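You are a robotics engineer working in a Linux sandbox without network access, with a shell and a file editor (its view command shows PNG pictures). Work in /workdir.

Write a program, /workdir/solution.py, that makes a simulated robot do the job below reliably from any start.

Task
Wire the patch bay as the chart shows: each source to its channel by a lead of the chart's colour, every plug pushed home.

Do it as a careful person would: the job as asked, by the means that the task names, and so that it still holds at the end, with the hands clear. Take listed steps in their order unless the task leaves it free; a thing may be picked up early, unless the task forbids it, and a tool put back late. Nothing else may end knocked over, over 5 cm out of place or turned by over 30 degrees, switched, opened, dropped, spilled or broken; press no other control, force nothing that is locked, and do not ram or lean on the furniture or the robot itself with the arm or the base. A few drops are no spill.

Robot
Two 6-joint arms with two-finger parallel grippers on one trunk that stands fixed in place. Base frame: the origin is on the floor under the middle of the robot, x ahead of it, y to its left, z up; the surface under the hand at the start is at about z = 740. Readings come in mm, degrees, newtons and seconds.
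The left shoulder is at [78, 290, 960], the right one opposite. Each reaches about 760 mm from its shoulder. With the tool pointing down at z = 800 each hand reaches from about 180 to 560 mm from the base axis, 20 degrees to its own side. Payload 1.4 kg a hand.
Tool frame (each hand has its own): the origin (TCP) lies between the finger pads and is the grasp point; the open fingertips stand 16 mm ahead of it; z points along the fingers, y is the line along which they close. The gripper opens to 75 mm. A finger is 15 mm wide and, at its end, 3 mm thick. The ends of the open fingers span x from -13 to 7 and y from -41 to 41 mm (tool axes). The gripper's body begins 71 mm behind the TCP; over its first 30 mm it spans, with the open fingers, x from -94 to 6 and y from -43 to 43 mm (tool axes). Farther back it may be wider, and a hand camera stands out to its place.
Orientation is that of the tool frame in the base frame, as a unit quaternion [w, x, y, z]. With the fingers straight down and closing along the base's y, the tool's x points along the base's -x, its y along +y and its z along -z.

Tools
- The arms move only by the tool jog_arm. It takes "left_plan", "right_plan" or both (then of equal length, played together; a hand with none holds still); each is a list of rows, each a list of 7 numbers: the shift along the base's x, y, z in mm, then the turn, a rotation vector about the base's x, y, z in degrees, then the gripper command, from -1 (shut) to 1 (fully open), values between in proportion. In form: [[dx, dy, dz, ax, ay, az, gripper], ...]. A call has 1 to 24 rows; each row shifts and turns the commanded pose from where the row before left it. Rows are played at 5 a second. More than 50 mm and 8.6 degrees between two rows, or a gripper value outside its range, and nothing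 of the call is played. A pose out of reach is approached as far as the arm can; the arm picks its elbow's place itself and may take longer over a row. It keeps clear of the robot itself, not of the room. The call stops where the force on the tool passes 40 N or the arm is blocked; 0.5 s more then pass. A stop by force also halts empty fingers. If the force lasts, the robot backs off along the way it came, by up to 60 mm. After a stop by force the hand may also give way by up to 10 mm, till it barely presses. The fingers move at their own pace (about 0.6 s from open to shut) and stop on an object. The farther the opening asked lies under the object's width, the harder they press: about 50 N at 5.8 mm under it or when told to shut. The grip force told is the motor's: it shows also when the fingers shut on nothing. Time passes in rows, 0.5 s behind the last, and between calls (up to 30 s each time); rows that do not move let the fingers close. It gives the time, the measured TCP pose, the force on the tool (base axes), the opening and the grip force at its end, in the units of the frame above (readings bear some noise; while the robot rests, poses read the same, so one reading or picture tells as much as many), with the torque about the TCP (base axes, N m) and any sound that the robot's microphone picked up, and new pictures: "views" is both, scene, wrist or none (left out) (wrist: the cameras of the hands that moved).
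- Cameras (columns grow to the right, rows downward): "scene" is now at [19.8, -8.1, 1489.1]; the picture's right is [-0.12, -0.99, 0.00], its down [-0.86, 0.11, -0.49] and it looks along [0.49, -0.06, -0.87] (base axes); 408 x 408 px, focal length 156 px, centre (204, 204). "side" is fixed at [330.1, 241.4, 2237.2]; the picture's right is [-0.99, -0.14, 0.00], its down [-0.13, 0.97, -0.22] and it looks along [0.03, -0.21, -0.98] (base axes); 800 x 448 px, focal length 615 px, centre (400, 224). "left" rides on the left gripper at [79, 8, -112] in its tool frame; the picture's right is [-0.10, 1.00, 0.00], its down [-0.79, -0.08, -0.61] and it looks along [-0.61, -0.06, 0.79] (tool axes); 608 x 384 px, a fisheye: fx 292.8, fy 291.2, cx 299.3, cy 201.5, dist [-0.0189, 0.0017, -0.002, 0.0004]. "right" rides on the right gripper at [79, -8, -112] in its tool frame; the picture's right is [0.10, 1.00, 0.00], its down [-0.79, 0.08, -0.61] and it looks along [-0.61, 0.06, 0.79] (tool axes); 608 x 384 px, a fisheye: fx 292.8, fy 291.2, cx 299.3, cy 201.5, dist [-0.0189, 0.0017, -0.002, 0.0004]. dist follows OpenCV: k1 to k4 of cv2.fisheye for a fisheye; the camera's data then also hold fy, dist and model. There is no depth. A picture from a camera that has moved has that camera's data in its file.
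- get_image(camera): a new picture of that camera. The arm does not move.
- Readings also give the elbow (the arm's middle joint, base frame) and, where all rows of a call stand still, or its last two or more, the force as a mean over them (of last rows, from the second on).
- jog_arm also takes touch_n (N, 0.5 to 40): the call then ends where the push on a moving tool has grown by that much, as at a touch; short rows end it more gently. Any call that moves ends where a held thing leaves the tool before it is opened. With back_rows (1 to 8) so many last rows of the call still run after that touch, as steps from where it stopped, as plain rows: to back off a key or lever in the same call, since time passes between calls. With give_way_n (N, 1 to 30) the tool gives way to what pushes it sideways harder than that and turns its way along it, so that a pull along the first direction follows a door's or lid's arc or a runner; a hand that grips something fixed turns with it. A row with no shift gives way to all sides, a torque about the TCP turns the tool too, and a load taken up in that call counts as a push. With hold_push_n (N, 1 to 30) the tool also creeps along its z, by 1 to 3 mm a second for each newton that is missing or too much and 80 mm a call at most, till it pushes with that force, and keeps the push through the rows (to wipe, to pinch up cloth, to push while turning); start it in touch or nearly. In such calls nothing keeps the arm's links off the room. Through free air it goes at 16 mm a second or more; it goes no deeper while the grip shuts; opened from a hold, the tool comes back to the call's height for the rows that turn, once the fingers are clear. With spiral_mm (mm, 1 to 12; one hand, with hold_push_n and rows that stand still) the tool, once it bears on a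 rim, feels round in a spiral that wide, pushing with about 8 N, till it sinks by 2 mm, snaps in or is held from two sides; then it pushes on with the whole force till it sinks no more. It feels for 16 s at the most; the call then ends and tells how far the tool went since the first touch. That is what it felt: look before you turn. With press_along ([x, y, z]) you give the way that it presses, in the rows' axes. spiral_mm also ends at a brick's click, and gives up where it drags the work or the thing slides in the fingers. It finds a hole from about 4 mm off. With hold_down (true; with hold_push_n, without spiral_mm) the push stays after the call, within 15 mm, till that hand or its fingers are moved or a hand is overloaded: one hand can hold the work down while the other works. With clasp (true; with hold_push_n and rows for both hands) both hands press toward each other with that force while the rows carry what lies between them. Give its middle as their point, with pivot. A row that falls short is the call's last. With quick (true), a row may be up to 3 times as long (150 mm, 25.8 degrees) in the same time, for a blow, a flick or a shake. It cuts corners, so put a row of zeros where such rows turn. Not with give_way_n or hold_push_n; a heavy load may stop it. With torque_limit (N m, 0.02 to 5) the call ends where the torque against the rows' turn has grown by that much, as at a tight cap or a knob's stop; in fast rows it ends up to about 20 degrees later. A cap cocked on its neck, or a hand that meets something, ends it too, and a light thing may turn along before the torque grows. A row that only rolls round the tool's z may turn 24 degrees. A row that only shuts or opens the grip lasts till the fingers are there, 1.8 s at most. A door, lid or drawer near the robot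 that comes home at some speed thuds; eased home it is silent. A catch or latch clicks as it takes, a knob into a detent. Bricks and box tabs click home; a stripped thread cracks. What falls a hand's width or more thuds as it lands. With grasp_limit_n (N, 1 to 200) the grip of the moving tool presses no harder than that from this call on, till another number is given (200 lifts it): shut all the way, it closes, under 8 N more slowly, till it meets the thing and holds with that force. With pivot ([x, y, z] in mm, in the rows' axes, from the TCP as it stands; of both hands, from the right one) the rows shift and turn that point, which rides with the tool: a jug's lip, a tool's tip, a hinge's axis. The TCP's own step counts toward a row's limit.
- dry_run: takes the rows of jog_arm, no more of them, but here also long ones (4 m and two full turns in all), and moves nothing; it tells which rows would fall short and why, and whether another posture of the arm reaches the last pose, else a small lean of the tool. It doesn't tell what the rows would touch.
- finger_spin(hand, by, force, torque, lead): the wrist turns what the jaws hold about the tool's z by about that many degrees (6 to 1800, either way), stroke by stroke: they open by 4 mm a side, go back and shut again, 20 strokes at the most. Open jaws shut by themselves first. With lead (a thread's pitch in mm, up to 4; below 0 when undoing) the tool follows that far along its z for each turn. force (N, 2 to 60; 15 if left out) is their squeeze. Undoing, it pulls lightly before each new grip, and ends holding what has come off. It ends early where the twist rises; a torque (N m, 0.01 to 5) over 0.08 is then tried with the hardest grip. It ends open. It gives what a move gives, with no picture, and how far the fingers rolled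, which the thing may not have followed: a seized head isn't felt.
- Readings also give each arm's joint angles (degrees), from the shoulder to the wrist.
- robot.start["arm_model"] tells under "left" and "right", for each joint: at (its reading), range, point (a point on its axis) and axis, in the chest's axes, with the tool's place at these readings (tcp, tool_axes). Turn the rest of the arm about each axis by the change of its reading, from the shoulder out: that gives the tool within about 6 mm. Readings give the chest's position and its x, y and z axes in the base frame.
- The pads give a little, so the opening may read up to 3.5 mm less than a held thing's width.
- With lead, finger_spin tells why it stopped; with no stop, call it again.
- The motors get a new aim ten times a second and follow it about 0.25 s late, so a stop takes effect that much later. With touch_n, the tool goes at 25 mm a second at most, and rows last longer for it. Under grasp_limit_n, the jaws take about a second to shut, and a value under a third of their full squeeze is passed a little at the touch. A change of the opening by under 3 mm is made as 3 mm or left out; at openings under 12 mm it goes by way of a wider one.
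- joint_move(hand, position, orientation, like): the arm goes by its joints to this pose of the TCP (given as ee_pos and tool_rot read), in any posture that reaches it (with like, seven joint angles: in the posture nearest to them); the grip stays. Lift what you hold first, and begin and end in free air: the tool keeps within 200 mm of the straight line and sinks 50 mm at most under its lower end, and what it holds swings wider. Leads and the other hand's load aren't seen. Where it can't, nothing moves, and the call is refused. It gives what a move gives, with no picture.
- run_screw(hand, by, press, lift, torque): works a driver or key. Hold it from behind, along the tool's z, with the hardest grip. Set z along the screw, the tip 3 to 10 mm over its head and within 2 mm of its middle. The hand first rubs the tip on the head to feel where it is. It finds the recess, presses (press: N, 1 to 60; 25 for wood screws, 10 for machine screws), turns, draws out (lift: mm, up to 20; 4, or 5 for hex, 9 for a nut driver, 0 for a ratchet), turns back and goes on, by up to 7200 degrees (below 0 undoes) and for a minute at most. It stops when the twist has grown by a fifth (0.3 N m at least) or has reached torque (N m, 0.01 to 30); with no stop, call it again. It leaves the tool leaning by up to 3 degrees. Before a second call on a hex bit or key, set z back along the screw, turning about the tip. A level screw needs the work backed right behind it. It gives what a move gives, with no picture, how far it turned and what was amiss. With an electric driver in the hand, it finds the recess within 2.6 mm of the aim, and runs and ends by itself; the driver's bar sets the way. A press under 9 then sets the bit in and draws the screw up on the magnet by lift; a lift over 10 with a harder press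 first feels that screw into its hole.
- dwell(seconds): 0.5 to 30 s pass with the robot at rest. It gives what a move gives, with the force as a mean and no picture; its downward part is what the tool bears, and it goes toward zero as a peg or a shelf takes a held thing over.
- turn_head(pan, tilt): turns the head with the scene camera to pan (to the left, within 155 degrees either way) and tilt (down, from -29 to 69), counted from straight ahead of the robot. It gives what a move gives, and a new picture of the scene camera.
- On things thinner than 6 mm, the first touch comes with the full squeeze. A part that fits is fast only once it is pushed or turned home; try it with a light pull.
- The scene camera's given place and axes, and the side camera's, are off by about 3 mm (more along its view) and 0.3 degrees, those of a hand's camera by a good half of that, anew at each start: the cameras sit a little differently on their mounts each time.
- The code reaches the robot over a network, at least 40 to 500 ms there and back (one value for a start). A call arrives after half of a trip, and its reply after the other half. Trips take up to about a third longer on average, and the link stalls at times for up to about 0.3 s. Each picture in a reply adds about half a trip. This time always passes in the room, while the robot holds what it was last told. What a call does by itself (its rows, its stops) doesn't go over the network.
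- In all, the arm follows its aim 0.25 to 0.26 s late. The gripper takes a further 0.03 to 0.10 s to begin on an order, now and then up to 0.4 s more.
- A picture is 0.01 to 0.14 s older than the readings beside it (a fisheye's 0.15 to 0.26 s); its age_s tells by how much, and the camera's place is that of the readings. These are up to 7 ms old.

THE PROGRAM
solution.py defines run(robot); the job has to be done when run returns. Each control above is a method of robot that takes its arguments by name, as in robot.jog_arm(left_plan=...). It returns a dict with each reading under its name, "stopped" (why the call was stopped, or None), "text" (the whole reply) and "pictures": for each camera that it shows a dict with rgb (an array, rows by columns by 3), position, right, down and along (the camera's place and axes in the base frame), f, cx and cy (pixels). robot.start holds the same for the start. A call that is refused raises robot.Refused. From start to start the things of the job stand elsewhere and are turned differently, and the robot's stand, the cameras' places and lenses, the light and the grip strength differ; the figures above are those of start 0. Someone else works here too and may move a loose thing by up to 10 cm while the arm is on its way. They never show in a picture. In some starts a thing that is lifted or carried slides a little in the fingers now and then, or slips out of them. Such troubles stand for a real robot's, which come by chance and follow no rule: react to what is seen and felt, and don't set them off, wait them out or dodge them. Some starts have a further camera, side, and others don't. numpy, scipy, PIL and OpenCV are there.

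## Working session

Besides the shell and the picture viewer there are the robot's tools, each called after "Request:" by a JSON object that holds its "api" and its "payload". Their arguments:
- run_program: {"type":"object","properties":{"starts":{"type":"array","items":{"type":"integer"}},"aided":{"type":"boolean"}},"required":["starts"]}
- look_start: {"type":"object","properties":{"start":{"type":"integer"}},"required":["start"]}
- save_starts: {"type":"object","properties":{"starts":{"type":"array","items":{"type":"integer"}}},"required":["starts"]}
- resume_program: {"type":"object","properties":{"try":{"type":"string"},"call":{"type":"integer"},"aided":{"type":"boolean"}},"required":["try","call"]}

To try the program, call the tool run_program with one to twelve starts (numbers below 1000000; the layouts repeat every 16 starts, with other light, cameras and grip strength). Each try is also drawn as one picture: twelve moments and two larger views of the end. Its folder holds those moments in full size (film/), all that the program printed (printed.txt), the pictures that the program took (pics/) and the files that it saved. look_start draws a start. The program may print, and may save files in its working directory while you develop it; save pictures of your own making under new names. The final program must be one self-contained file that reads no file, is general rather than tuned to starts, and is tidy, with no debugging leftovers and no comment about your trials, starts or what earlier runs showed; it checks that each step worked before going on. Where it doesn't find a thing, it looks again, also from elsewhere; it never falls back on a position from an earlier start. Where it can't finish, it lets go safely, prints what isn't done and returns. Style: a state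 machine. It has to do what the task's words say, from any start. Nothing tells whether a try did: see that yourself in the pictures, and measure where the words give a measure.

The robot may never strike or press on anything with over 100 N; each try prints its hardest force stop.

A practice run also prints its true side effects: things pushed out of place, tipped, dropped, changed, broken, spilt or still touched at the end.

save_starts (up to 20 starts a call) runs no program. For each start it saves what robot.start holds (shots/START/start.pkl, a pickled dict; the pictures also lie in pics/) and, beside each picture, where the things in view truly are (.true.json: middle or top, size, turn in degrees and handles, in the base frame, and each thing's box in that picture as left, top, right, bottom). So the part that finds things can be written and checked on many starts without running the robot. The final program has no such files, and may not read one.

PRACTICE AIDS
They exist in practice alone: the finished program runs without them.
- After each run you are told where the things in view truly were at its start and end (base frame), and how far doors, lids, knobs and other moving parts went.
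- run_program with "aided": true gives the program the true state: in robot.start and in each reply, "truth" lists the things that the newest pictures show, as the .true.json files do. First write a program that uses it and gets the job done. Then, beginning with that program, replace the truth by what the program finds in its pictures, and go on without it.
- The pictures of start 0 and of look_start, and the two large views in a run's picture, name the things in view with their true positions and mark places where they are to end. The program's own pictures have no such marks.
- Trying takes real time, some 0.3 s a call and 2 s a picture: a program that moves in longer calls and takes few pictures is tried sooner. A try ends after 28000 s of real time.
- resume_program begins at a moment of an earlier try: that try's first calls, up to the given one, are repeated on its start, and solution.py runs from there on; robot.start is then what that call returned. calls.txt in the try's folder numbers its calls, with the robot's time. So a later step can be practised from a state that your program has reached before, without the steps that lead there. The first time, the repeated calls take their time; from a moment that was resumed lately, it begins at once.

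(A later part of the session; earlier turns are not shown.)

```bash
cd /workdir && cat src/k_job.py
```

```text
# ---------------------------------------------------------------------------
# The job, as a state machine
# ---------------------------------------------------------------------------

State = enum.Enum("State", "FIND_BAY READ_CHART SEARCH PLAN PICK CARRY SHIFT ENTER SEAT CHECK REGRIP "
                           "INSPECT RECOVER FINISH FIND_MATE UNPLUG UNHOOK SHOVE")


class Job(Planner):
    """Each state is a method that does one step, checks it and names the next state."""

    PLUGGED = (State.SEAT, State.CHECK, State.SHOVE, State.REGRIP, State.UNPLUG)    # the hand is at a plug in a jack
    HANDLING = (State.PICK, State.CARRY, State.SHIFT, State.ENTER) + PLUGGED
    MOST_SETBACKS = 70
    MOST_TRIES = 12                 # moves toward one jack
    # Places in the bay's frame from which the table is searched: first these, then those of the next row.
    SEARCH_POINTS = (((-110, -80), (-130, -320), (20, -340), (170, -340), (-110, 110), (-130, 320), (20, 340), (170, 340)),
                     ((-60, -440), (100, -450), (260, -320), (-170, -180), (-170, 200), (-60, 480), (100, 480), (260, 340)))

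    def __init__(self, robot):
        super().__init__(robot)
        self.state = State.FIND_BAY
        self.failed_state = None
        self.setbacks = 0
        self.counts = collections.Counter()
        self.current = None         # the move that is under way
        self.shifting = False
        self.mates = {}             # where the free plug of a lead in a jack is expected
        self.arm = self.right
        self.stance = None          # how the jack that is being worked on is reached

    def run(self):
        while self.state is not State.FINISH:
            try:
                self.state = getattr(self, self.state.name.lower() + "_state")()
            except (Setback, self.arm.robot.Refused) as setback:
                print(f"{self.state.name}: {setback}")
                self.setbacks += 1
                if self.state not in (State.RECOVER, State.UNHOOK):
                    self.failed_state = self.state
                self.state = State.UNHOOK if isinstance(setback, Snag) else State.RECOVER
                if self.setbacks >= self.MOST_SETBACKS + 10:
                    self.state = State.FINISH
        self.finish()

    def again(self, *what):
        """Count one more try at something."""
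        self.counts[what] += 1
        return self.counts[what]

    # -- getting to know the place

    def find_bay_state(self):
        if self.again("bay") > 4:
            return State.FINISH
        self.find_bay()
        self.calibrate()
        return State.READ_CHART

    def read_chart_state(self):
        if self.again("chart") > 3:
            return State.FINISH
        readings = []
        for view in self.chart_views():
            chart = read_chart(view, self.bay)
            if chart is not None and chart in readings:
                self.chart = chart
                return State.SEARCH
            readings.append(chart)
        raise Setback("no two pictures of the chart gave the same reading")

    def all_found(self):
        return all(sum(len(lead.plugs) == 2 for lead in self.loose(colour)) >= self.wanted(colour) for colour in COLOURS)

    def search_state(self):
        """Look over the table, and again at every plug that was seen without its fellow."""
        turn_by = (0, 35, -35)[(self.again("search") - 1) % 3]
        for points in self.SEARCH_POINTS:
            for x, y in points:
                if self.all_found():
                    break
                self.survey(self.bay([x, y, 0]), yaw=turn_by)
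            for lead in sorted(self.leads, key=lambda lead: -lead.plugs[0].quality):
                for yaw in (turn_by, turn_by + 40):
                    if lead in self.leads and lead.jack is None and len(lead.plugs) == 1 and not self.all_found():
                        self.survey(lead.plugs[0].boot - 25 * lead.plugs[0].axis, yaw=yaw)
        if self.table is None:
            self.note_table()
        return State.PLAN

    @property
    def lone_jack(self):
        """The filled jack of a wire that has only one of its plugs in, if there is one."""
        return next((jack for wire in self.wires_with(1) for jack in wire.jacks if jack in self.filled), None)

    def find_mate_state(self):
        """Find the free plug of the lead that is in a jack: a plug of its colour that wasn't lying there before."""
        jack = self.lone_jack
        colour, anchor = self.filled[jack], jack_plug(self.bay, jack, self.filled[jack])
        expected = self.mates.get(jack, self.bay([self.LANE, JACKS[jack, 1], 0]))
        self.leads = [lead for lead in self.leads if lead.jack != jack]
        before = list(self.leads)
        lane = [self.bay([self.LANE, JACKS[jack, 1] + y, 0]) for y in (0, 200, -200)]
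        lane.sort(key=lambda point: np.linalg.norm(point - expected))
        for yaw, point in [(0, expected), (35, expected), (-35, expected)] + list(itertools.product((0, 35, -35), lane)):
            self.survey(point, self.arm if yaw == 0 else None, yaw)
            found = []
            for lead in self.leads:
                for plug in lead.plugs:
                    if (lead.jack is None and lead.colour == colour and plug.gap(anchor) < CORD_LENGTH + 50
                            and not any(old.has(plug) and len(old.plugs) + (old.jack is not None) == 2 for old in before)):
                        doubt = np.linalg.norm(plug.centre - expected) / 100 + 4 * (1 - plug.quality) + 2 * (len(lead.plugs) - 1)
                        found.append((doubt, lead, plug))
            doubt, lead, plug = cheapest(found, (np.inf, None, None))
            if doubt < (2.2 if point is expected else 4.5):
                self.leads = [old for old in self.leads if old is not lead] + [self.half_plugged(jack, plug)]
                return State.PLAN
        print(f"FIND_MATE: the other plug of the lead in {jack_name(jack)} doesn't show")
        return State.UNPLUG

    # -- choosing

    def plan_state(self):
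        jack = self.lone_jack
        wires = self.wires_with(0) if jack is None else [self.wire_of(jack)]
        if not wires and self.dropped and self.again("second chance") == 1:
            self.dropped.clear()
            self.counts = collections.Counter({("second chance",): 1})
            return State.PLAN
        if not wires or self.setbacks >= self.MOST_SETBACKS:
            return State.INSPECT
        halves = [lead for lead in self.leads if lead.jack == jack is not None]
        if jack is not None and not halves:
            return State.FIND_MATE
        move = self.second_move(halves[0]) if halves else self.first_move()
        if move.lead is None:
            self.dropped.add(min(wires, key=lambda wire: len(self.stances(wire.jacks[1], self.filled))))
            return State.PLAN
        tries = self.again("move", move.stance.jack)
        if tries > self.MOST_TRIES:
            self.dropped.add(self.wire_of(move.stance.jack))
            return State.PLAN
        if halves and tries > self.MOST_TRIES // 2 and self.counts["unplug", jack] < 2:
            return State.UNPLUG
        if not move.lead.plugs:
            self.again("move", move.stance.jack)
            return State.SEARCH
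        self.shifting, self.failed_state = move.hold.grip is None, None
        self.current = move._replace(hold=self.hold_for_shift(move)) if self.shifting else move
        if np.isinf(self.current.hold.cost):
            self.failed_holds.append(move.hold)
            self.forget(move.lead)
            return State.PLAN
        self.arm, self.stance = self.current.hold.arm, move.stance
        return State.PICK

    def forget(self, lead, point=None):
        """Drop what is known of a lead, and look for it where it was or near a point."""
        self.leads = [other for other in self.leads if other is not lead]
        self.look_for(lead.jack, lead.plug_points.mean(0) if point is None else point)

    def look_for(self, jack, point):
        """Look near a point for a loose lead, or note to look there for the free plug of the lead in a jack."""
        if jack in self.filled:
            self.mates[jack] = point
            return
        for yaw in (0, 35):
            self.survey(point, yaw=yaw)
            if self.all_found():
                break

    # -- moving a plug

    def pick_state(self):
        lead, (_, arm, plug, grip) = self.current.lead, self.current.hold
        raised = nearness(Lead(plug.colour, [plug]).points, self.surroundings(plug), 9) > 0
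        alike = [each for other in self.others(lead) if other.colour == lead.colour for each in other.plugs]
        self.travel(arm, self.hover(grip.on(plug)), look=True, opening=grip.opening)
        for reach in (18, 9, 9):
            found = self.see_lying(arm, plug, raised, reach, len(self.failures(plug)))
            if any(found.gap(other) < min(found.gap(plug), 20) for other in alike):
                raise Setback(f"only another {plug.colour} plug shows")
            surprise = found.gap(plug) + abs(wrap(found.yaw - plug.yaw))
            plug.centre, plug.axis = found.centre, found.axis
            if min(arm.room(grip.on(plug)), arm.room(self.hover(grip.on(plug))) + 1) < arm.LAST_ROOM + 1.5:
                return State.PLAN
            if surprise < 18:
                break
            arm.move(self.hover(grip.on(plug)), look=True)
        if grip.forward:
            self.drag(arm, plug, grip)
            self.forget(lead, plug.centre + self.way_out(plug))
            return State.PLAN
        self.pick(arm, plug, grip)
        self.leads = [other for other in self.leads if other is not lead]
        if self.shifting:
            return State.SHIFT
        slid = abs((arm.held.centre - USUAL_HOLD.centre) @ USUAL_HOLD.axis)
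        if bite(arm.held) < 1.2 or slid > 8.5 or arm.held.axis @ USUAL_HOLD.axis < np.cos(np.radians(13)):
            raise Setback(f"the {plug.colour} plug sits badly in the fingers")
        return State.CARRY

    def carry_state(self):
        arm, move = self.arm, self.current
        end = self.over_jack(arm.held, move.stance)
        if move.lead.jack is None:
            self.current = move._replace(lead=Lead(move.lead.colour, [move.hold.plug]))
            self.carry(arm, move.lead.points.mean(0), move.landing.tip)
            self.lay(arm, move.landing, end, look=True)
            self.mates[move.stance.jack] = move.landing.centre
        else:
            self.bring(arm, end, look=True)
        return State.ENTER

    def shift_state(self):
        """Lay the held lead down where the arm that is to plug it in can take it well."""
        arm, (_, lead, stance, hold, _) = self.arm, self.current
        _, laid = self.best_layout(arm, arm.held, lead, hold.plug, self.places(lead, hold.plug, stance.arm))
        if laid is None:
            raise Setback("there is no place to lay the lead")
        above = pose_for(arm.held, laid.plugs[0]).nudged(45 * UP)
        if len(laid.plugs) == 2:
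            spot, landing = laid.plugs
            self.carry(arm, lead.points.mean(0) if len(lead.cord) else arm.pose(arm.held.boot), landing.tip)
            arc = above.nudged(0.25 * (landing.boot - spot.boot) + 105 * UP)    # slack cord could arch over the hand's camera
            self.lay(arm, landing, arc, above, rest=0)
        else:
            self.bring(arm, above, rest=0)
        self.put_down(arm, laid.plugs[0])
        self.leads = [other for other in self.leads if other is not lead]
        if lead.jack is None:
            self.survey(laid.points.mean(0))
        self.look_for(lead.jack, laid.plugs[0].centre)
        return State.PLAN

    # -- plugging in

    def enter_state(self):
        self.enter(self.stance)
        return State.SEAT

    def seat_state(self):
        self.seat(self.stance, self.counts["seat", self.stance.jack])
        return State.CHECK

    def check_state(self):
        """Let go and see whether the plug is home: from the side if there is doubt, else as the hand last saw it."""
        stance, depth = self.stance, None
        arm, jack, wire = stance.arm, stance.jack, self.wire_of(stance.jack)
        if arm.held is not None:
            self.release(stance)
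            self.see_bay(arm, anew=True)
            depth = self.depth_seen(arm.view, jack, wire.colour)
        if stance.roll or not depth or depth < self.SURE_DEPTH:
            for aside in (110, -110, 45, -45):
                self.view_jack(stance, aside)
                seen = self.depth_seen(arm.view, jack, wire.colour)
                if seen is not None:
                    depth = seen
                    break
        if depth == 0:
            self.filled.pop(jack, None)
            print(f"CHECK: {jack_name(jack)} is empty")
            self.look_for(sum(wire.jacks) - jack, self.bay([-80, JACKS[jack, 1], 0]))
            return State.PLAN
        self.filled[jack], self.depths[jack] = wire.colour, depth or self.depths[jack]
        if self.depths[jack] < self.SURE_DEPTH and self.again("seat", jack) <= (7 if self.depths[jack] < self.HOME_DEPTH else 3):
            return State.SHOVE if self.counts["seat", jack] % 2 else State.REGRIP
        return State.PLAN

    def shove_state(self):
        self.shove(self.stance, self.counts["seat", self.stance.jack])
        return State.CHECK

    def regrip_state(self):
        self.regrip(self.stance)
        return State.SEAT

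    def unplug_state(self):
        """Pull out a plug whose fellow can't be found or taken, so that its lead can be laid down anew."""
        jack = self.lone_jack
        colour, stances = self.filled[jack], self.stances(jack, self.filled)
        if not stances or self.again("unplug", jack) > 3:
            self.dropped.add(self.wire_of(jack))
            return State.PLAN
        self.stance = stance = stances[0]
        self.arm = stance.arm
        self.regrip(stance)
        self.pull(stance)
        self.back_off(stance)
        del self.filled[jack]
        self.leads = [lead for lead in self.leads if lead.jack != jack]
        plug = self.arm.held.moved(self.arm.pose)
        self.current = Move(0.0, Lead(colour, [plug]), stance, Hold(0.0, self.arm, plug, PLUGGING_GRIPS[0]), None)
        return State.SHIFT

    def inspect_state(self):
        """Look at all the plugs once more, and go back to any that doesn't seem to be home."""
        if self.again("inspect") > 4:
            return State.FINISH
        readings = collections.defaultdict(list)
        for column in range(0, COLUMNS, 2):
            for stance in self.stances(column, ())[:1]:
                self.view_jack(stance)
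                for jack, colour in self.filled.items():
                    depth = self.depth_seen(stance.arm.view, jack, colour) if abs(jack % COLUMNS - column) <= 3 else None
                    if depth is not None:
                        readings[jack].append(depth)
        middles = {jack: sorted(depths)[len(depths) // 2] for jack, depths in readings.items() if len(depths) > 1}
        for jack, depth in middles.items():
            if depth < max(self.HOME_DEPTH, np.median(list(middles.values())) - 1.5):
                if depth < self.HOME_DEPTH - 1.5:
                    self.depths[jack] = depth
                for stance in self.stances(jack, self.filled)[:1]:
                    if self.again("revisit", jack) <= 2:
                        self.arm, self.stance = stance.arm, stance
                        return State.CHECK
        return State.FINISH

    # -- setbacks and the end

    def unhook_state(self):
        """A hand that caught a cord is back down where it did so: let go, and slide the fingers out from under it."""
        arm = next(arm for arm in self.arms if arm.trail)
        self.counts["move", self.stance.jack] += 2
        arm.held = None
        arm.grip(30.0)
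        swerve = (0, 25, -25)[self.again("unhook") % 3 - 1]
        arm.follow(arm.pose.nudged(arm.pose.axes @ [0, swerve, -80]), speed=15)
        return State.RECOVER

    def recover_state(self):
        """Get the hands free of whatever they bear on, and go on from what is true now."""
        arm, failed = self.arm, self.failed_state
        if failed not in self.HANDLING:
            return failed
        if self.holder is not None:
            self.let_go_bay()
        else:
            arm.relax()
        if failed in self.PLUGGED:
            self.release(self.stance)
            return State.CHECK
        move, holding = self.current, arm.held is not None and arm.width > 9
        jack = move.stance.jack
        self.failed_holds.append(move.hold)
        if holding and failed is State.ENTER:
            self.failed_stances[move.stance[1:]] += 1
            self.back_off(move.stance)
            if self.again("enter", jack) % 2:
                arm.move(self.over_jack(arm.held, move.stance), look=True)
                return State.ENTER
        if holding and failed is not State.SHIFT:
            return State.SHIFT
        if holding and self.again("drop", self.counts["move", jack], jack) <= 2:
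            self.drop_gently(arm)
        where = arm.pose(move.hold.grip.held("red").boot) * [1, 1, 0] + TABLE_Z * UP
        arm.held = None
        arm.grip(max(arm.opening, 26.0))
        arm.follow(arm.pose.nudged(max(TABLE_Z + 120 - arm.pose.origin[2], 0) * UP), speed=20, rest=0)
        self.forget(move.lead, None if failed is State.PICK else where)
        return State.PLAN

    def drop_gently(self, arm):
        """Lower the held plug to the table, beside the bay or in the lane, and let go."""
        x, y, _ = self.bay.inverse(arm.pose.origin)
        x = max(x, self.LANE) if abs(y) > BAY_LENGTH / 2 + 60 else self.LANE
        for yaw in sorted(range(-180, 180, 20), key=lambda yaw: abs(wrap(yaw - yaw_of(arm.pose.axes @ arm.held.axis)))):
            spot = Plug(arm.held.colour, self.bay([x, y, PLUG_RADIUS]), heading(yaw))
            pose = pose_for(arm.held, spot)
            if arm.room(pose) > 0 and self.hand_clearance(pose) > 6:
                return self.put_down(arm, spot)

    def finish(self):
        """Leave both hands clear, and tell what isn't done."""
        for arm in self.arms:
            try:
                arm.relax()
                if arm.held is not None and self.failed_state in self.PLUGGED:
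                    self.release(self.stance)
                elif arm.held is not None:
                    self.drop_gently(arm)
                self.step_aside(arm)
            except (Setback, arm.robot.Refused) as setback:
                print(f"FINISH: {setback}")
        faults = [] if self.chart else ["the bay and its chart couldn't be read"]
        for wire in self.chart:
            for jack in wire.jacks:
                if jack not in self.filled:
                    faults.append(f"{jack_name(jack)} lacks its {wire.colour} plug")
                elif self.depths[jack] < self.HOME_DEPTH:
                    faults.append(f"the plug in {jack_name(jack)} isn't home")
        print("Not done: " + "; ".join(faults) if faults else "The bay is wired as the chart shows.")


def run(robot):
    Job(robot).run()
```

```bash
cd /workdir && cat src/i_fitter.py
```

```text
# ---------------------------------------------------------------------------
# Handling the leads
# ---------------------------------------------------------------------------

# How an arm stands to a jack: its roll about the plug, the jacks that must be empty for that,
# and those between whose plugs the fingers would only just fit.
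Stance = collections.namedtuple("Stance", "cost arm jack roll empty tight", defaults=[frozenset()])


class Fitter(Cell):
    """Picks plugs up, carries and lays their leads, and pushes them into the jacks."""

    LANE = -125.0                   # bay x along which leads are carried and laid
    HOME_DEPTH = 28.0               # a pin that shows less deep than this isn't home
    SURE_DEPTH = 29.2               # and one that shows deeper than this is
    PUSHES = ((16.0, 2.5), (21.0, 2.5), (24.0, 3.5), (26.0, 1.5), (28.0, 2.5))      # force and wiggle
    PULLS = (8.0, 12.0, 16.0, 20.0, 24.0, 28.0, 32.0)
    HOLD_FORCE = 28.0
    NUDGES = ((0, 0.5), (0, 2.2), (0, -1), (2.2, 0.5), (-2.2, 0.5), (0, -2.5))      # aims at a jack: leftward and up

    def __init__(self, robot):
        super().__init__(robot)
        self.seen_bay = self.bay    # as the working hand's last picture shows it
        self.holder = None          # the arm that is at the bay's top
        self.depths = {}            # how deep each plug was last seen in its jack

    # -- picking up and putting down

    @staticmethod
    def hover(pose):
        return pose.nudged(45 * UP + 10 * np.cross(pose.axes[:, 1], UP))

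    @staticmethod
    def see_lying(arm, plug, raised, reach, failures):
        """From over it, find a plug within reach of where it is thought to lie; else propped on its tip; else further off.

        The more often it has failed, the poorer a fit will do; the fingers then tell whether it was right.
        """
        fits, flat = [], max(2.0 * raised, plug.centre[2] - TABLE_Z - PLUG_RADIUS)
        for lift, dip, width, heights, spread, least in (
                (flat, 0.0, 1, (0,), (14, 14, 3.2, 14, 4.5) if flat > 1 else (14, 14, 1.2, 14, 1.5), 0.55),
                (10.0, 0.33, 1, (0,), (14, 14, 3.2, 14, 4.5), 0.7),
                (8.0, 0.0, 2, (-8, 0, 8, 16), (28, 28, 8, 28, 4.5), 0.6)):
            shifts = np.arange(-reach * width, reach * width + 1, 1.5)
            guess = Plug(plug.colour, [*plug.centre[:2], TABLE_Z + PLUG_RADIUS + lift], heading(plug.yaw) - dip * UP)
            found = fit_plug(arm.view, guess, np.cross(UP, guess.axis), spread,
                             (shifts[::2], shifts, heights, range(-14 * width, 14 * width + 1, 7), (0,)))
            fits.append((least - found.quality, found))
            if found.quality > least:
                break
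        lacking, found = cheapest(fits)
        if lacking > 0.08 * min(failures, 3):
            raise Setback(f"the {plug.colour} plug isn't where it was")
        return found

    @staticmethod
    def shut_at(arm, pose, grip):
        """Come down to a pose with the fingers' ends on the table, and shut them."""
        above = pose.nudged(15 * UP)
        for _ in range(2):
            arm.settle(above, -UP, run=10, rest=0)
            if np.linalg.norm((arm.pose.origin - above.origin)[:2]) < 4:
                break
        arm.move(pose.nudged(-2 * UP), speed=12, rest=0)
        arm.press(-2.0 * UP, arm.pose([7, 0, 16]), rows=2, rest=0)
        arm.grip(0.0, look=True)
        if grip.askew and arm.width > 13.2:
            arm.grip(arm.width + 8)
            arm.grip(0.0, look=True)
        if not grip.widths[0] < arm.width < grip.widths[1]:
            arm.let_go(grip.opening)
            raise Setback("the fingers didn't close on the plug alone")

    def pick(self, arm, plug, grip):
        """Take a plug from the table, anew if it sits too far forward or back in the fingers, and lift it a little."""
        pose, arm.gripped = grip.on(plug), grip.held(plug.colour)
        forward = pose.axes @ arm.gripped.axis
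        pose = pose.nudged(2 * forward)
        for allowed in (5.5, 7.0, np.inf):
            self.shut_at(arm, pose, grip)
            found = self.fit_held(arm)
            slid = (found.centre - arm.gripped.centre) @ arm.gripped.axis
            if found.quality < 0.5 or abs(slid) < allowed or arm.room(pose.nudged(slid * forward)) < arm.LAST_ROOM + 1:
                break
            arm.let_go(grip.opening)
            arm.follow(pose.nudged(18 * UP), speed=15, rest=0)
            pose = pose.nudged(slid * forward)
        arm.held, arm.trail = arm.gripped, [arm.reading]
        arm.follow(self.hover(pose), speed=20, look=True)
        self.see_held(arm)

    def way_out(self, plug):
        """The way from a plug toward the open table: the lane before the bay, or the ground beside it."""
        x, y, _ = self.bay.inverse(plug.centre)
        goal = (self.LANE, y) if x < 0 and abs(y) < BAY_LENGTH / 2 + 40 else (np.clip(x, self.LANE, 60), np.sign(y) * 340)
        way = self.bay.axes @ [goal[0] - x, goal[1] - y, 0]
        return unit(way) * min(np.linalg.norm(way), 80)

    def drag(self, arm, plug, grip):
        """Draw a plug that can't be picked up where it lies out into the open, by its pin or its boot."""
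        pose = grip.on(plug)
        self.shut_at(arm, pose, grip)
        end, arm.trail = pose.nudged(self.way_out(plug) + 5 * UP), [arm.reading]
        arm.follow(pose.nudged(5 * UP), end, speed=12, rest=0)
        arm.let_go(26.0)
        arm.follow(end.nudged(45 * UP), speed=25, rest=0)

    @staticmethod
    def fit_held(arm):
        """The plug between the fingers in the newest picture; a fit far from the last one has to be clearly better."""
        meant, last, across = arm.gripped, arm.held or arm.gripped, np.array([0.0, 1.0, 0.0])
        axes = np.array([meant.axis, across, np.cross(meant.axis, across)])
        as_before = np.concatenate([axes @ (last.centre - meant.centre), np.degrees(axes[1:] @ last.axis)])[:, None]
        anywhere = ((-6, 0, 6, 12), np.arange(-4, 5), np.arange(-7, 8), (0,), np.arange(-15, 16, 3))
        fits = [(fit_plug(arm.view.placed(arm.mount), meant, across, (3, 3, 3, 0.7, 7), search), favour)
                for search, favour in ((as_before, 0.12 * (last is not meant)), (anywhere, 0.0))]
        return max(fits, key=lambda fit: fit[0].quality + fit[1] - 2.6 * (fit[0].axis @ axes[2]) ** 2)[0]

    def see_held(self, arm):
        """Find the plug between the fingers in the newest picture."""
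        found = self.fit_held(arm)
        if arm.width < 9 or found.quality < 0.33:
            raise Setback(f"the {found.colour} plug doesn't show between the fingers")
        arm.held = found

    def put_down(self, arm, spot):
        """Set the held plug on the table, leaning back no further than the gripper's body allows, and let go."""
        pose, arm.trail = pose_for(arm.held, spot), []
        pose = pose.nudged(0, max(angles_of(pose.axes)[1] - MOST_TILT, 0) * pose.axes[:, 1], spot.centre)
        arm.move(pose.nudged(25 * UP), pose.nudged(-3 * UP), speed=15, rest=0)
        arm.trail = [arm.reading]
        arm.let_go(26.0)
        arm.follow(pose.nudged(45 * UP), speed=25, rest=0)

    # -- carrying

    def hanging(self, arm, held, point, height):
        """A pose in which the lead's other plug hangs with its tip at a height over a point, or None."""
        for tilt in (55, 42, 68, 30):
            axes = attitude(arm.radial(point), tilt)
            pose = Frame(point * [1, 1, 0] + (TABLE_Z + height) * UP - hanging_tip(held, axes), axes)
            if arm.room(pose) > 0 and self.hand_clearance(pose) > 20:
                return pose
        return None

    def carry(self, arm, start, goal):
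        """Lift the held lead clear of the table and take it round the bay to hang still over a point."""
        x, y, _ = self.bay.inverse(start)
        first = np.array([min(x, 20), y if x < -40 else np.sign(y) * max(abs(y), BAY_LENGTH / 2 + 80), 0])
        last = self.bay.inverse(goal)
        corners = [first]
        if abs(first[1] - last[1]) > 60:
            corners += [[min(self.LANE, first[0]), first[1], 0]] + [[self.LANE, last[1], 0]] * int(last[0] > -40)
        corners = self.bay(corners + [last])
        poses = [arm.pose.nudged(max(TABLE_Z + 130 - arm.pose.origin[2], 0) * UP)]
        for a, b in zip(corners, corners[1:]):
            for point in np.linspace(a, b, int(np.linalg.norm(b - a) / 70) + 2)[:-1]:
                poses += list(filter(None, (self.hanging(arm, arm.held, point, height) for height in (110, 80, 50, 20, -10))))[:1]
        end = self.hanging(arm, arm.held, goal, 25)
        if end is None:
            raise Setback(f"the {arm.hand} arm can't lift the lead there")
        arm.move(*poses, end, speed=30, rest=15)

    @staticmethod
    def lay(arm, landing, *poses, **options):
        """Lower a hanging lead so that its other plug tips over into the landing; then go on through poses."""
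        touching = arm.pose.nudged(-25 * UP)
        arm.move(touching, touching.nudged(-45 * landing.axis - 45 * UP), *poses, speed=18, **options)

    def bring(self, arm, end, **options):
        """Take a plug to a pose in a bow over what lies between, and clear of the plugs in their jacks."""
        x, y, z = self.bay.inverse((arm.pose.origin + end.origin) / 2)
        middle = self.bay([min(x, self.LANE + 10) if abs(y) < BAY_LENGTH / 2 + 50 else x, y, max(z, 110)])
        arm.move(Frame(middle, attitude(*(angles_of(arm.pose.axes) + angles_of(end.axes)) / 2)), end, speed=22, **options)

    # -- plugging in

    def slant(self, stance):
        """The direction in which the hand stands off from the plug, as seen along the jack."""
        return self.bay.axes @ turn([stance.roll, 0, 0]) @ UP

    def at_jack(self, held, stance, depth, bay=None):
        """The pose in which a held plug's tip is so far in its jack."""
        return pose_for(held, jack_plug(bay or self.seen_bay, stance.jack, held.colour, depth), stance.roll)

    def over_jack(self, held, stance):
        """The pose from which the hand looks at the jack before it goes down to it."""
        offset = 60 * self.slant(stance)
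        return self.at_jack(held, stance, -28, self.bay).nudged(offset + (135 - JACKS[stance.jack, 2] - offset[2]) * UP)

    def see_bay(self, arm, anew=False):
        """Find the bay in the newest picture: afresh, or close to where the last one showed it."""
        bay, count = self.panel.locate(arm.view, self.bay) if anew else self.panel.track(arm.view, self.seen_bay)
        if count < (9 if anew else 5):
            raise Setback("the bay's front doesn't show")
        self.seen_bay = bay
        if anew and count >= 14 and gap(upright(bay), self.bay)[0] > 20:
            self.bay = upright(bay)

    def tip_place(self, arm, jack):
        """Where the held plug's tip is from the jack's mouth, in the bay's axes."""
        self.see_bay(arm)
        self.see_held(arm)
        return self.seen_bay.inverse(arm.pose(arm.held.tip)) - JACKS[jack]

    def enter(self, stance):
        """From over a jack, bring the pin into its mouth."""
        arm, jack = stance.arm, stance.jack
        self.see_bay(arm, anew=True)
        self.see_held(arm)
        arm.restate_aim()
        lower = self.at_jack(arm.held, stance, -22)
        beside = lower.nudged(60 * self.slant(stance))
        arm.move(beside.nudged((arm.pose.origin[2] - beside.origin[2]) * UP), beside, lower, speed=20, look=True)
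        self.see_bay(arm)
        bias = np.zeros(3)          # by how much the arm keeps missing
        for nudge in self.NUDGES:
            offset = np.array([0, *nudge])
            for attempt in range(5):
                pose = self.at_jack(arm.held, stance, -5).nudged(self.seen_bay.axes @ (offset - bias))
                arm.settle(pose, self.seen_bay.axes[:, 0], look=True)
                miss = self.tip_place(arm, jack) - offset - [-5, 0, 0]
                askew = np.linalg.norm(np.cross(arm.pose.axes @ arm.held.axis, self.seen_bay.axes[:, 0]))
                if np.hypot(*miss[1:]) < 1.3 and abs(miss[0]) < 4 and askew < 0.04:
                    break
                if attempt:
                    bias = np.clip(bias + [0.3, 0.6, 0.6] * miss, -4, 4)
            inward = self.seen_bay.axes[:, 0]
            arm.play([arm.aim + step * arm.way(inward) for step in np.linspace(0, 10 - miss[0], 5)[1:]], rest=0)
            arm.press(6.0 * inward, arm.pose(arm.held.tip), advance=7, look=True)
            depth, *aside = self.tip_place(arm, jack)
            if depth > 7.5 and np.hypot(*aside) < 2.5:
                self.depths[jack] = depth
                return
            arm.relax(rest=0)
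        raise Setback(f"the plug didn't find {jack_name(jack)}")

    def hold_pose(self, arm, jack, beside, berth=0.0):
        """A pose in which a hand can press on the bay's top while the other pushes from the pose `beside`, or None.

        The robot keeps its arms' aims apart, so these must be clear of each other as well as the arms.
        """
        pusher, options = arm.fellow, []
        pushing = pusher.chain.solve(beside)
        give = pusher.give(pushing, 26 * self.bay.axes[:, 0])
        for y, yaw, tilt in itertools.product(np.linspace(-190, 190, 20), (-90, -65, -40), (10, 25, 40)):
            away = arm.side * (y - JACKS[jack, 1])
            if away > 0:
                options.append((abs(away - 110) / 100 + tilt / 60 + (yaw + 90) / 100, y, arm.side * yaw, tilt))
        for _, y, yaw, tilt in sorted(options):
            axes = self.bay.axes @ attitude(yaw, tilt)
            pose = Frame(self.bay([BAY_DEPTH / 2, y, BAY_HEIGHT]) - axes @ [0, 0, 17], axes)
            if arm.room(pose) > 2 and arm.room(pose.nudged(45 * UP)) > 0:
                joints = arm.chain.solve(pose)
                pressing = joints + arm.give(joints, -self.HOLD_FORCE * UP)
                if arm.distance(joints, pushing) > 12 and all(
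                        arm.distance(pressing, pushing + share * give) > berth for share in (1.0, 0.65, 0.3)):
                    return pose
        return None

    def way_off(self, arm, pose):
        """Poses by which a hand leaves the bay's top, away from the other hand."""
        return [pose.nudged(40 * UP), pose.nudged(self.bay.axes @ [-30, arm.side * 110, 90])]

    def hold_bay(self, stance, tries=0):
        """Press on the bay's top, so that it stays put while the other hand pushes; after vain tries, further from it."""
        arm, usual, berth = stance.arm.fellow, self.at_jack(USUAL_HOLD, stance, 12, self.bay), 20.0 * min(tries, 2)
        poses = (self.hold_pose(arm, stance.jack, beside, room)
                 for room in (berth, berth / 2, 0.0) for beside in (stance.arm.pose, usual))
        pose = next(filter(None, poses), None)
        if pose is None:
            raise Setback("no hand can hold the bay")
        self.aside.discard(arm.hand)
        arm.restate_aim()
        self.holder = arm
        arm.move(*self.way_off(arm, pose)[::-1], opening=1.0)
        arm.move(pose.nudged(-5 * UP), speed=15, rest=0)
        arm.press(-self.HOLD_FORCE * UP, arm.pose([0, 0, 17]), advance=1)

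    def let_go_bay(self):
        """Stop pushing and take the holding hand away; where the robot finds it too close, that hand leans aside first."""
        arm = self.holder
        for last_try in (False, False, False, True):
            try:
                arm.fellow.relax()
                break
            except Setback:
                if last_try:
                    raise
                arm.play([arm.aim + 20 * arm.way(arm.side * self.bay.axes[:, 1])], rest=0)
        arm.relax(rest=0)
        arm.move(*self.way_off(arm, arm.pose), self.rest_pose(arm), rest=0)
        self.holder = None
        self.aside.add(arm.hand)

    def seat(self, stance, tries):
        """Push the entered plug home, harder and harder, and once more when it seems to be there."""
        arm, jack, last = stance.arm, stance.jack, 0.0
        self.hold_bay(stance, tries)
        for force, wiggle in self.PUSHES:
            if last > self.HOME_DEPTH + 2:
                force, wiggle = min(force, 22.0), 2.5
            arm.press(force * self.seen_bay.axes[:, 0], arm.pose(arm.held.tip), advance=4, wiggle=wiggle, look=True)
            self.depths[jack] = depth = self.tip_place(arm, jack)[0]
            if last > self.HOME_DEPTH and (depth < last + 1.5 or depth > PIN_LENGTH + 3):
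                break
            last = depth
        self.let_go_bay()

    def shove(self, stance, tries):
        """Push a plug by the rear of its body, with the fingers loose round its boot so that they can't cant it."""
        arm, depth = stance.arm, self.depths[stance.jack]
        self.reach_for(stance, REAR_HOLD, depth)
        arm.grip(2 * BOOT_RADII[0] + 0.5)
        arm.held, start = REAR_HOLD, arm.pose
        self.hold_bay(stance, tries)
        direction = self.seen_bay.axes[:, 0] - 0.06 * self.slant(stance)
        for force in (6.0, 15.0, 20.0, 24.0 + tries):
            arm.press(force * direction, arm.pose(REAR_HOLD.boot), advance=4, wiggle=1.0 * (force > 10))
            if gap(start, arm.pose)[0] > PIN_LENGTH - depth + 32:
                raise Setback(f"the fingers slid off the plug in {jack_name(stance.jack)}")
        self.let_go_bay()

    def pull(self, stance):
        """Draw the held plug out of its jack, pulling a little upward so that the hand stays off the table."""
        arm, inward = stance.arm, self.seen_bay.axes[:, 0]
        self.hold_bay(stance)
        start = arm.pose(arm.held.tip)
        for force in self.PULLS:
            arm.press(force * (0.45 * UP - inward), start - 15 * inward, wiggle=2.5)
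            if (start - arm.pose(arm.held.tip)) @ inward > 20:
                return self.let_go_bay()
        raise Setback(f"the plug doesn't come out of {jack_name(stance.jack)}")

    def back_off(self, stance):
        """Take the held plug out of the jack's mouth and clear of the other plugs."""
        arm, back = stance.arm, -self.bay.axes[:, 0]
        way = np.clip(self.seen_bay.inverse(arm.pose(arm.held.tip))[0] + 18, 0, 45)
        arm.follow(arm.pose.nudged(way * back), arm.pose.nudged((way + 5) * back + 60 * self.slant(stance)), speed=15)

    def release(self, stance):
        """Let go of a plug in its jack and draw back to look at it."""
        arm, back, slant = stance.arm, -self.seen_bay.axes[:, 0], self.slant(stance)
        arm.held = None
        arm.grip(21.0)
        start = arm.pose
        arm.follow(*map(start.nudged, (14 * slant + 5 * back, 45 * slant + 20 * back, 50 * slant + 25 * (back + UP))),
                   speed=20, look=True)
        if gap(start, arm.pose)[0] < 30:
            raise Setback(f"the {arm.hand} hand didn't get clear of {jack_name(stance.jack)}")

    def depth_seen(self, view, jack, colour):
        """How deep a picture shows a plug in its jack: zero if the jack is empty, None if it doesn't show."""
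        bay = self.seen_bay
        if jack in self.panel.matches(view, bay, 2, 0.97)[2]:
            return 0.0
        found = fit_plug(view, jack_plug(bay, jack, colour), bay.axes[:, 1], (12, 0.7, 0.7, 1.5, 1.5),
                         (np.arange(-24, 3, 2), (0,), (0,), (0,), (0,)))
        return float(bay.inverse(found.tip)[0]) if found.quality > 0.55 else None

    def view_jack(self, stance, aside=0.0):
        """Look at a jack from over it; or with a level hand from so far to the left, else as far to the right."""
        arm, over = stance.arm, self.over_jack(USUAL_HOLD, stance)
        pose = self.over_jack(USUAL_HOLD, stance._replace(roll=0)) if aside else over
        poses = (pose.nudged(self.bay.axes @ [-10, y, 15]) for y in (aside, -aside))
        self.travel(arm, next((pose for pose in poses if arm.room(pose) > 0), over), look=True, opening=21.0)
        self.see_bay(arm, anew=True)

    def reach_for(self, stance, held, depth):
        """Bring the open fingers down to a plug that is so far in its jack."""
        arm, slant = stance.arm, self.slant(stance)
        self.view_jack(stance)
        pose = self.at_jack(held, stance, depth)
        arm.move(pose.nudged(55 * slant), speed=20, rest=0, opening=18.0 if stance.tight else 24.0)
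        arm.settle(pose.nudged(25 * slant), -slant, look=True)
        self.see_bay(arm)
        arm.settle(self.at_jack(held, stance, depth), -slant, run=15)

    def regrip(self, stance):
        """Take hold again of a plug that is in its jack."""
        arm, held = stance.arm, PLUGGING_GRIPS[0].held(self.filled[stance.jack])
        self.reach_for(stance, held, self.depths[stance.jack] - 2)
        arm.grip(0.0, look=True)
        arm.gripped = arm.held = held
        self.tip_place(arm, stance.jack)
```

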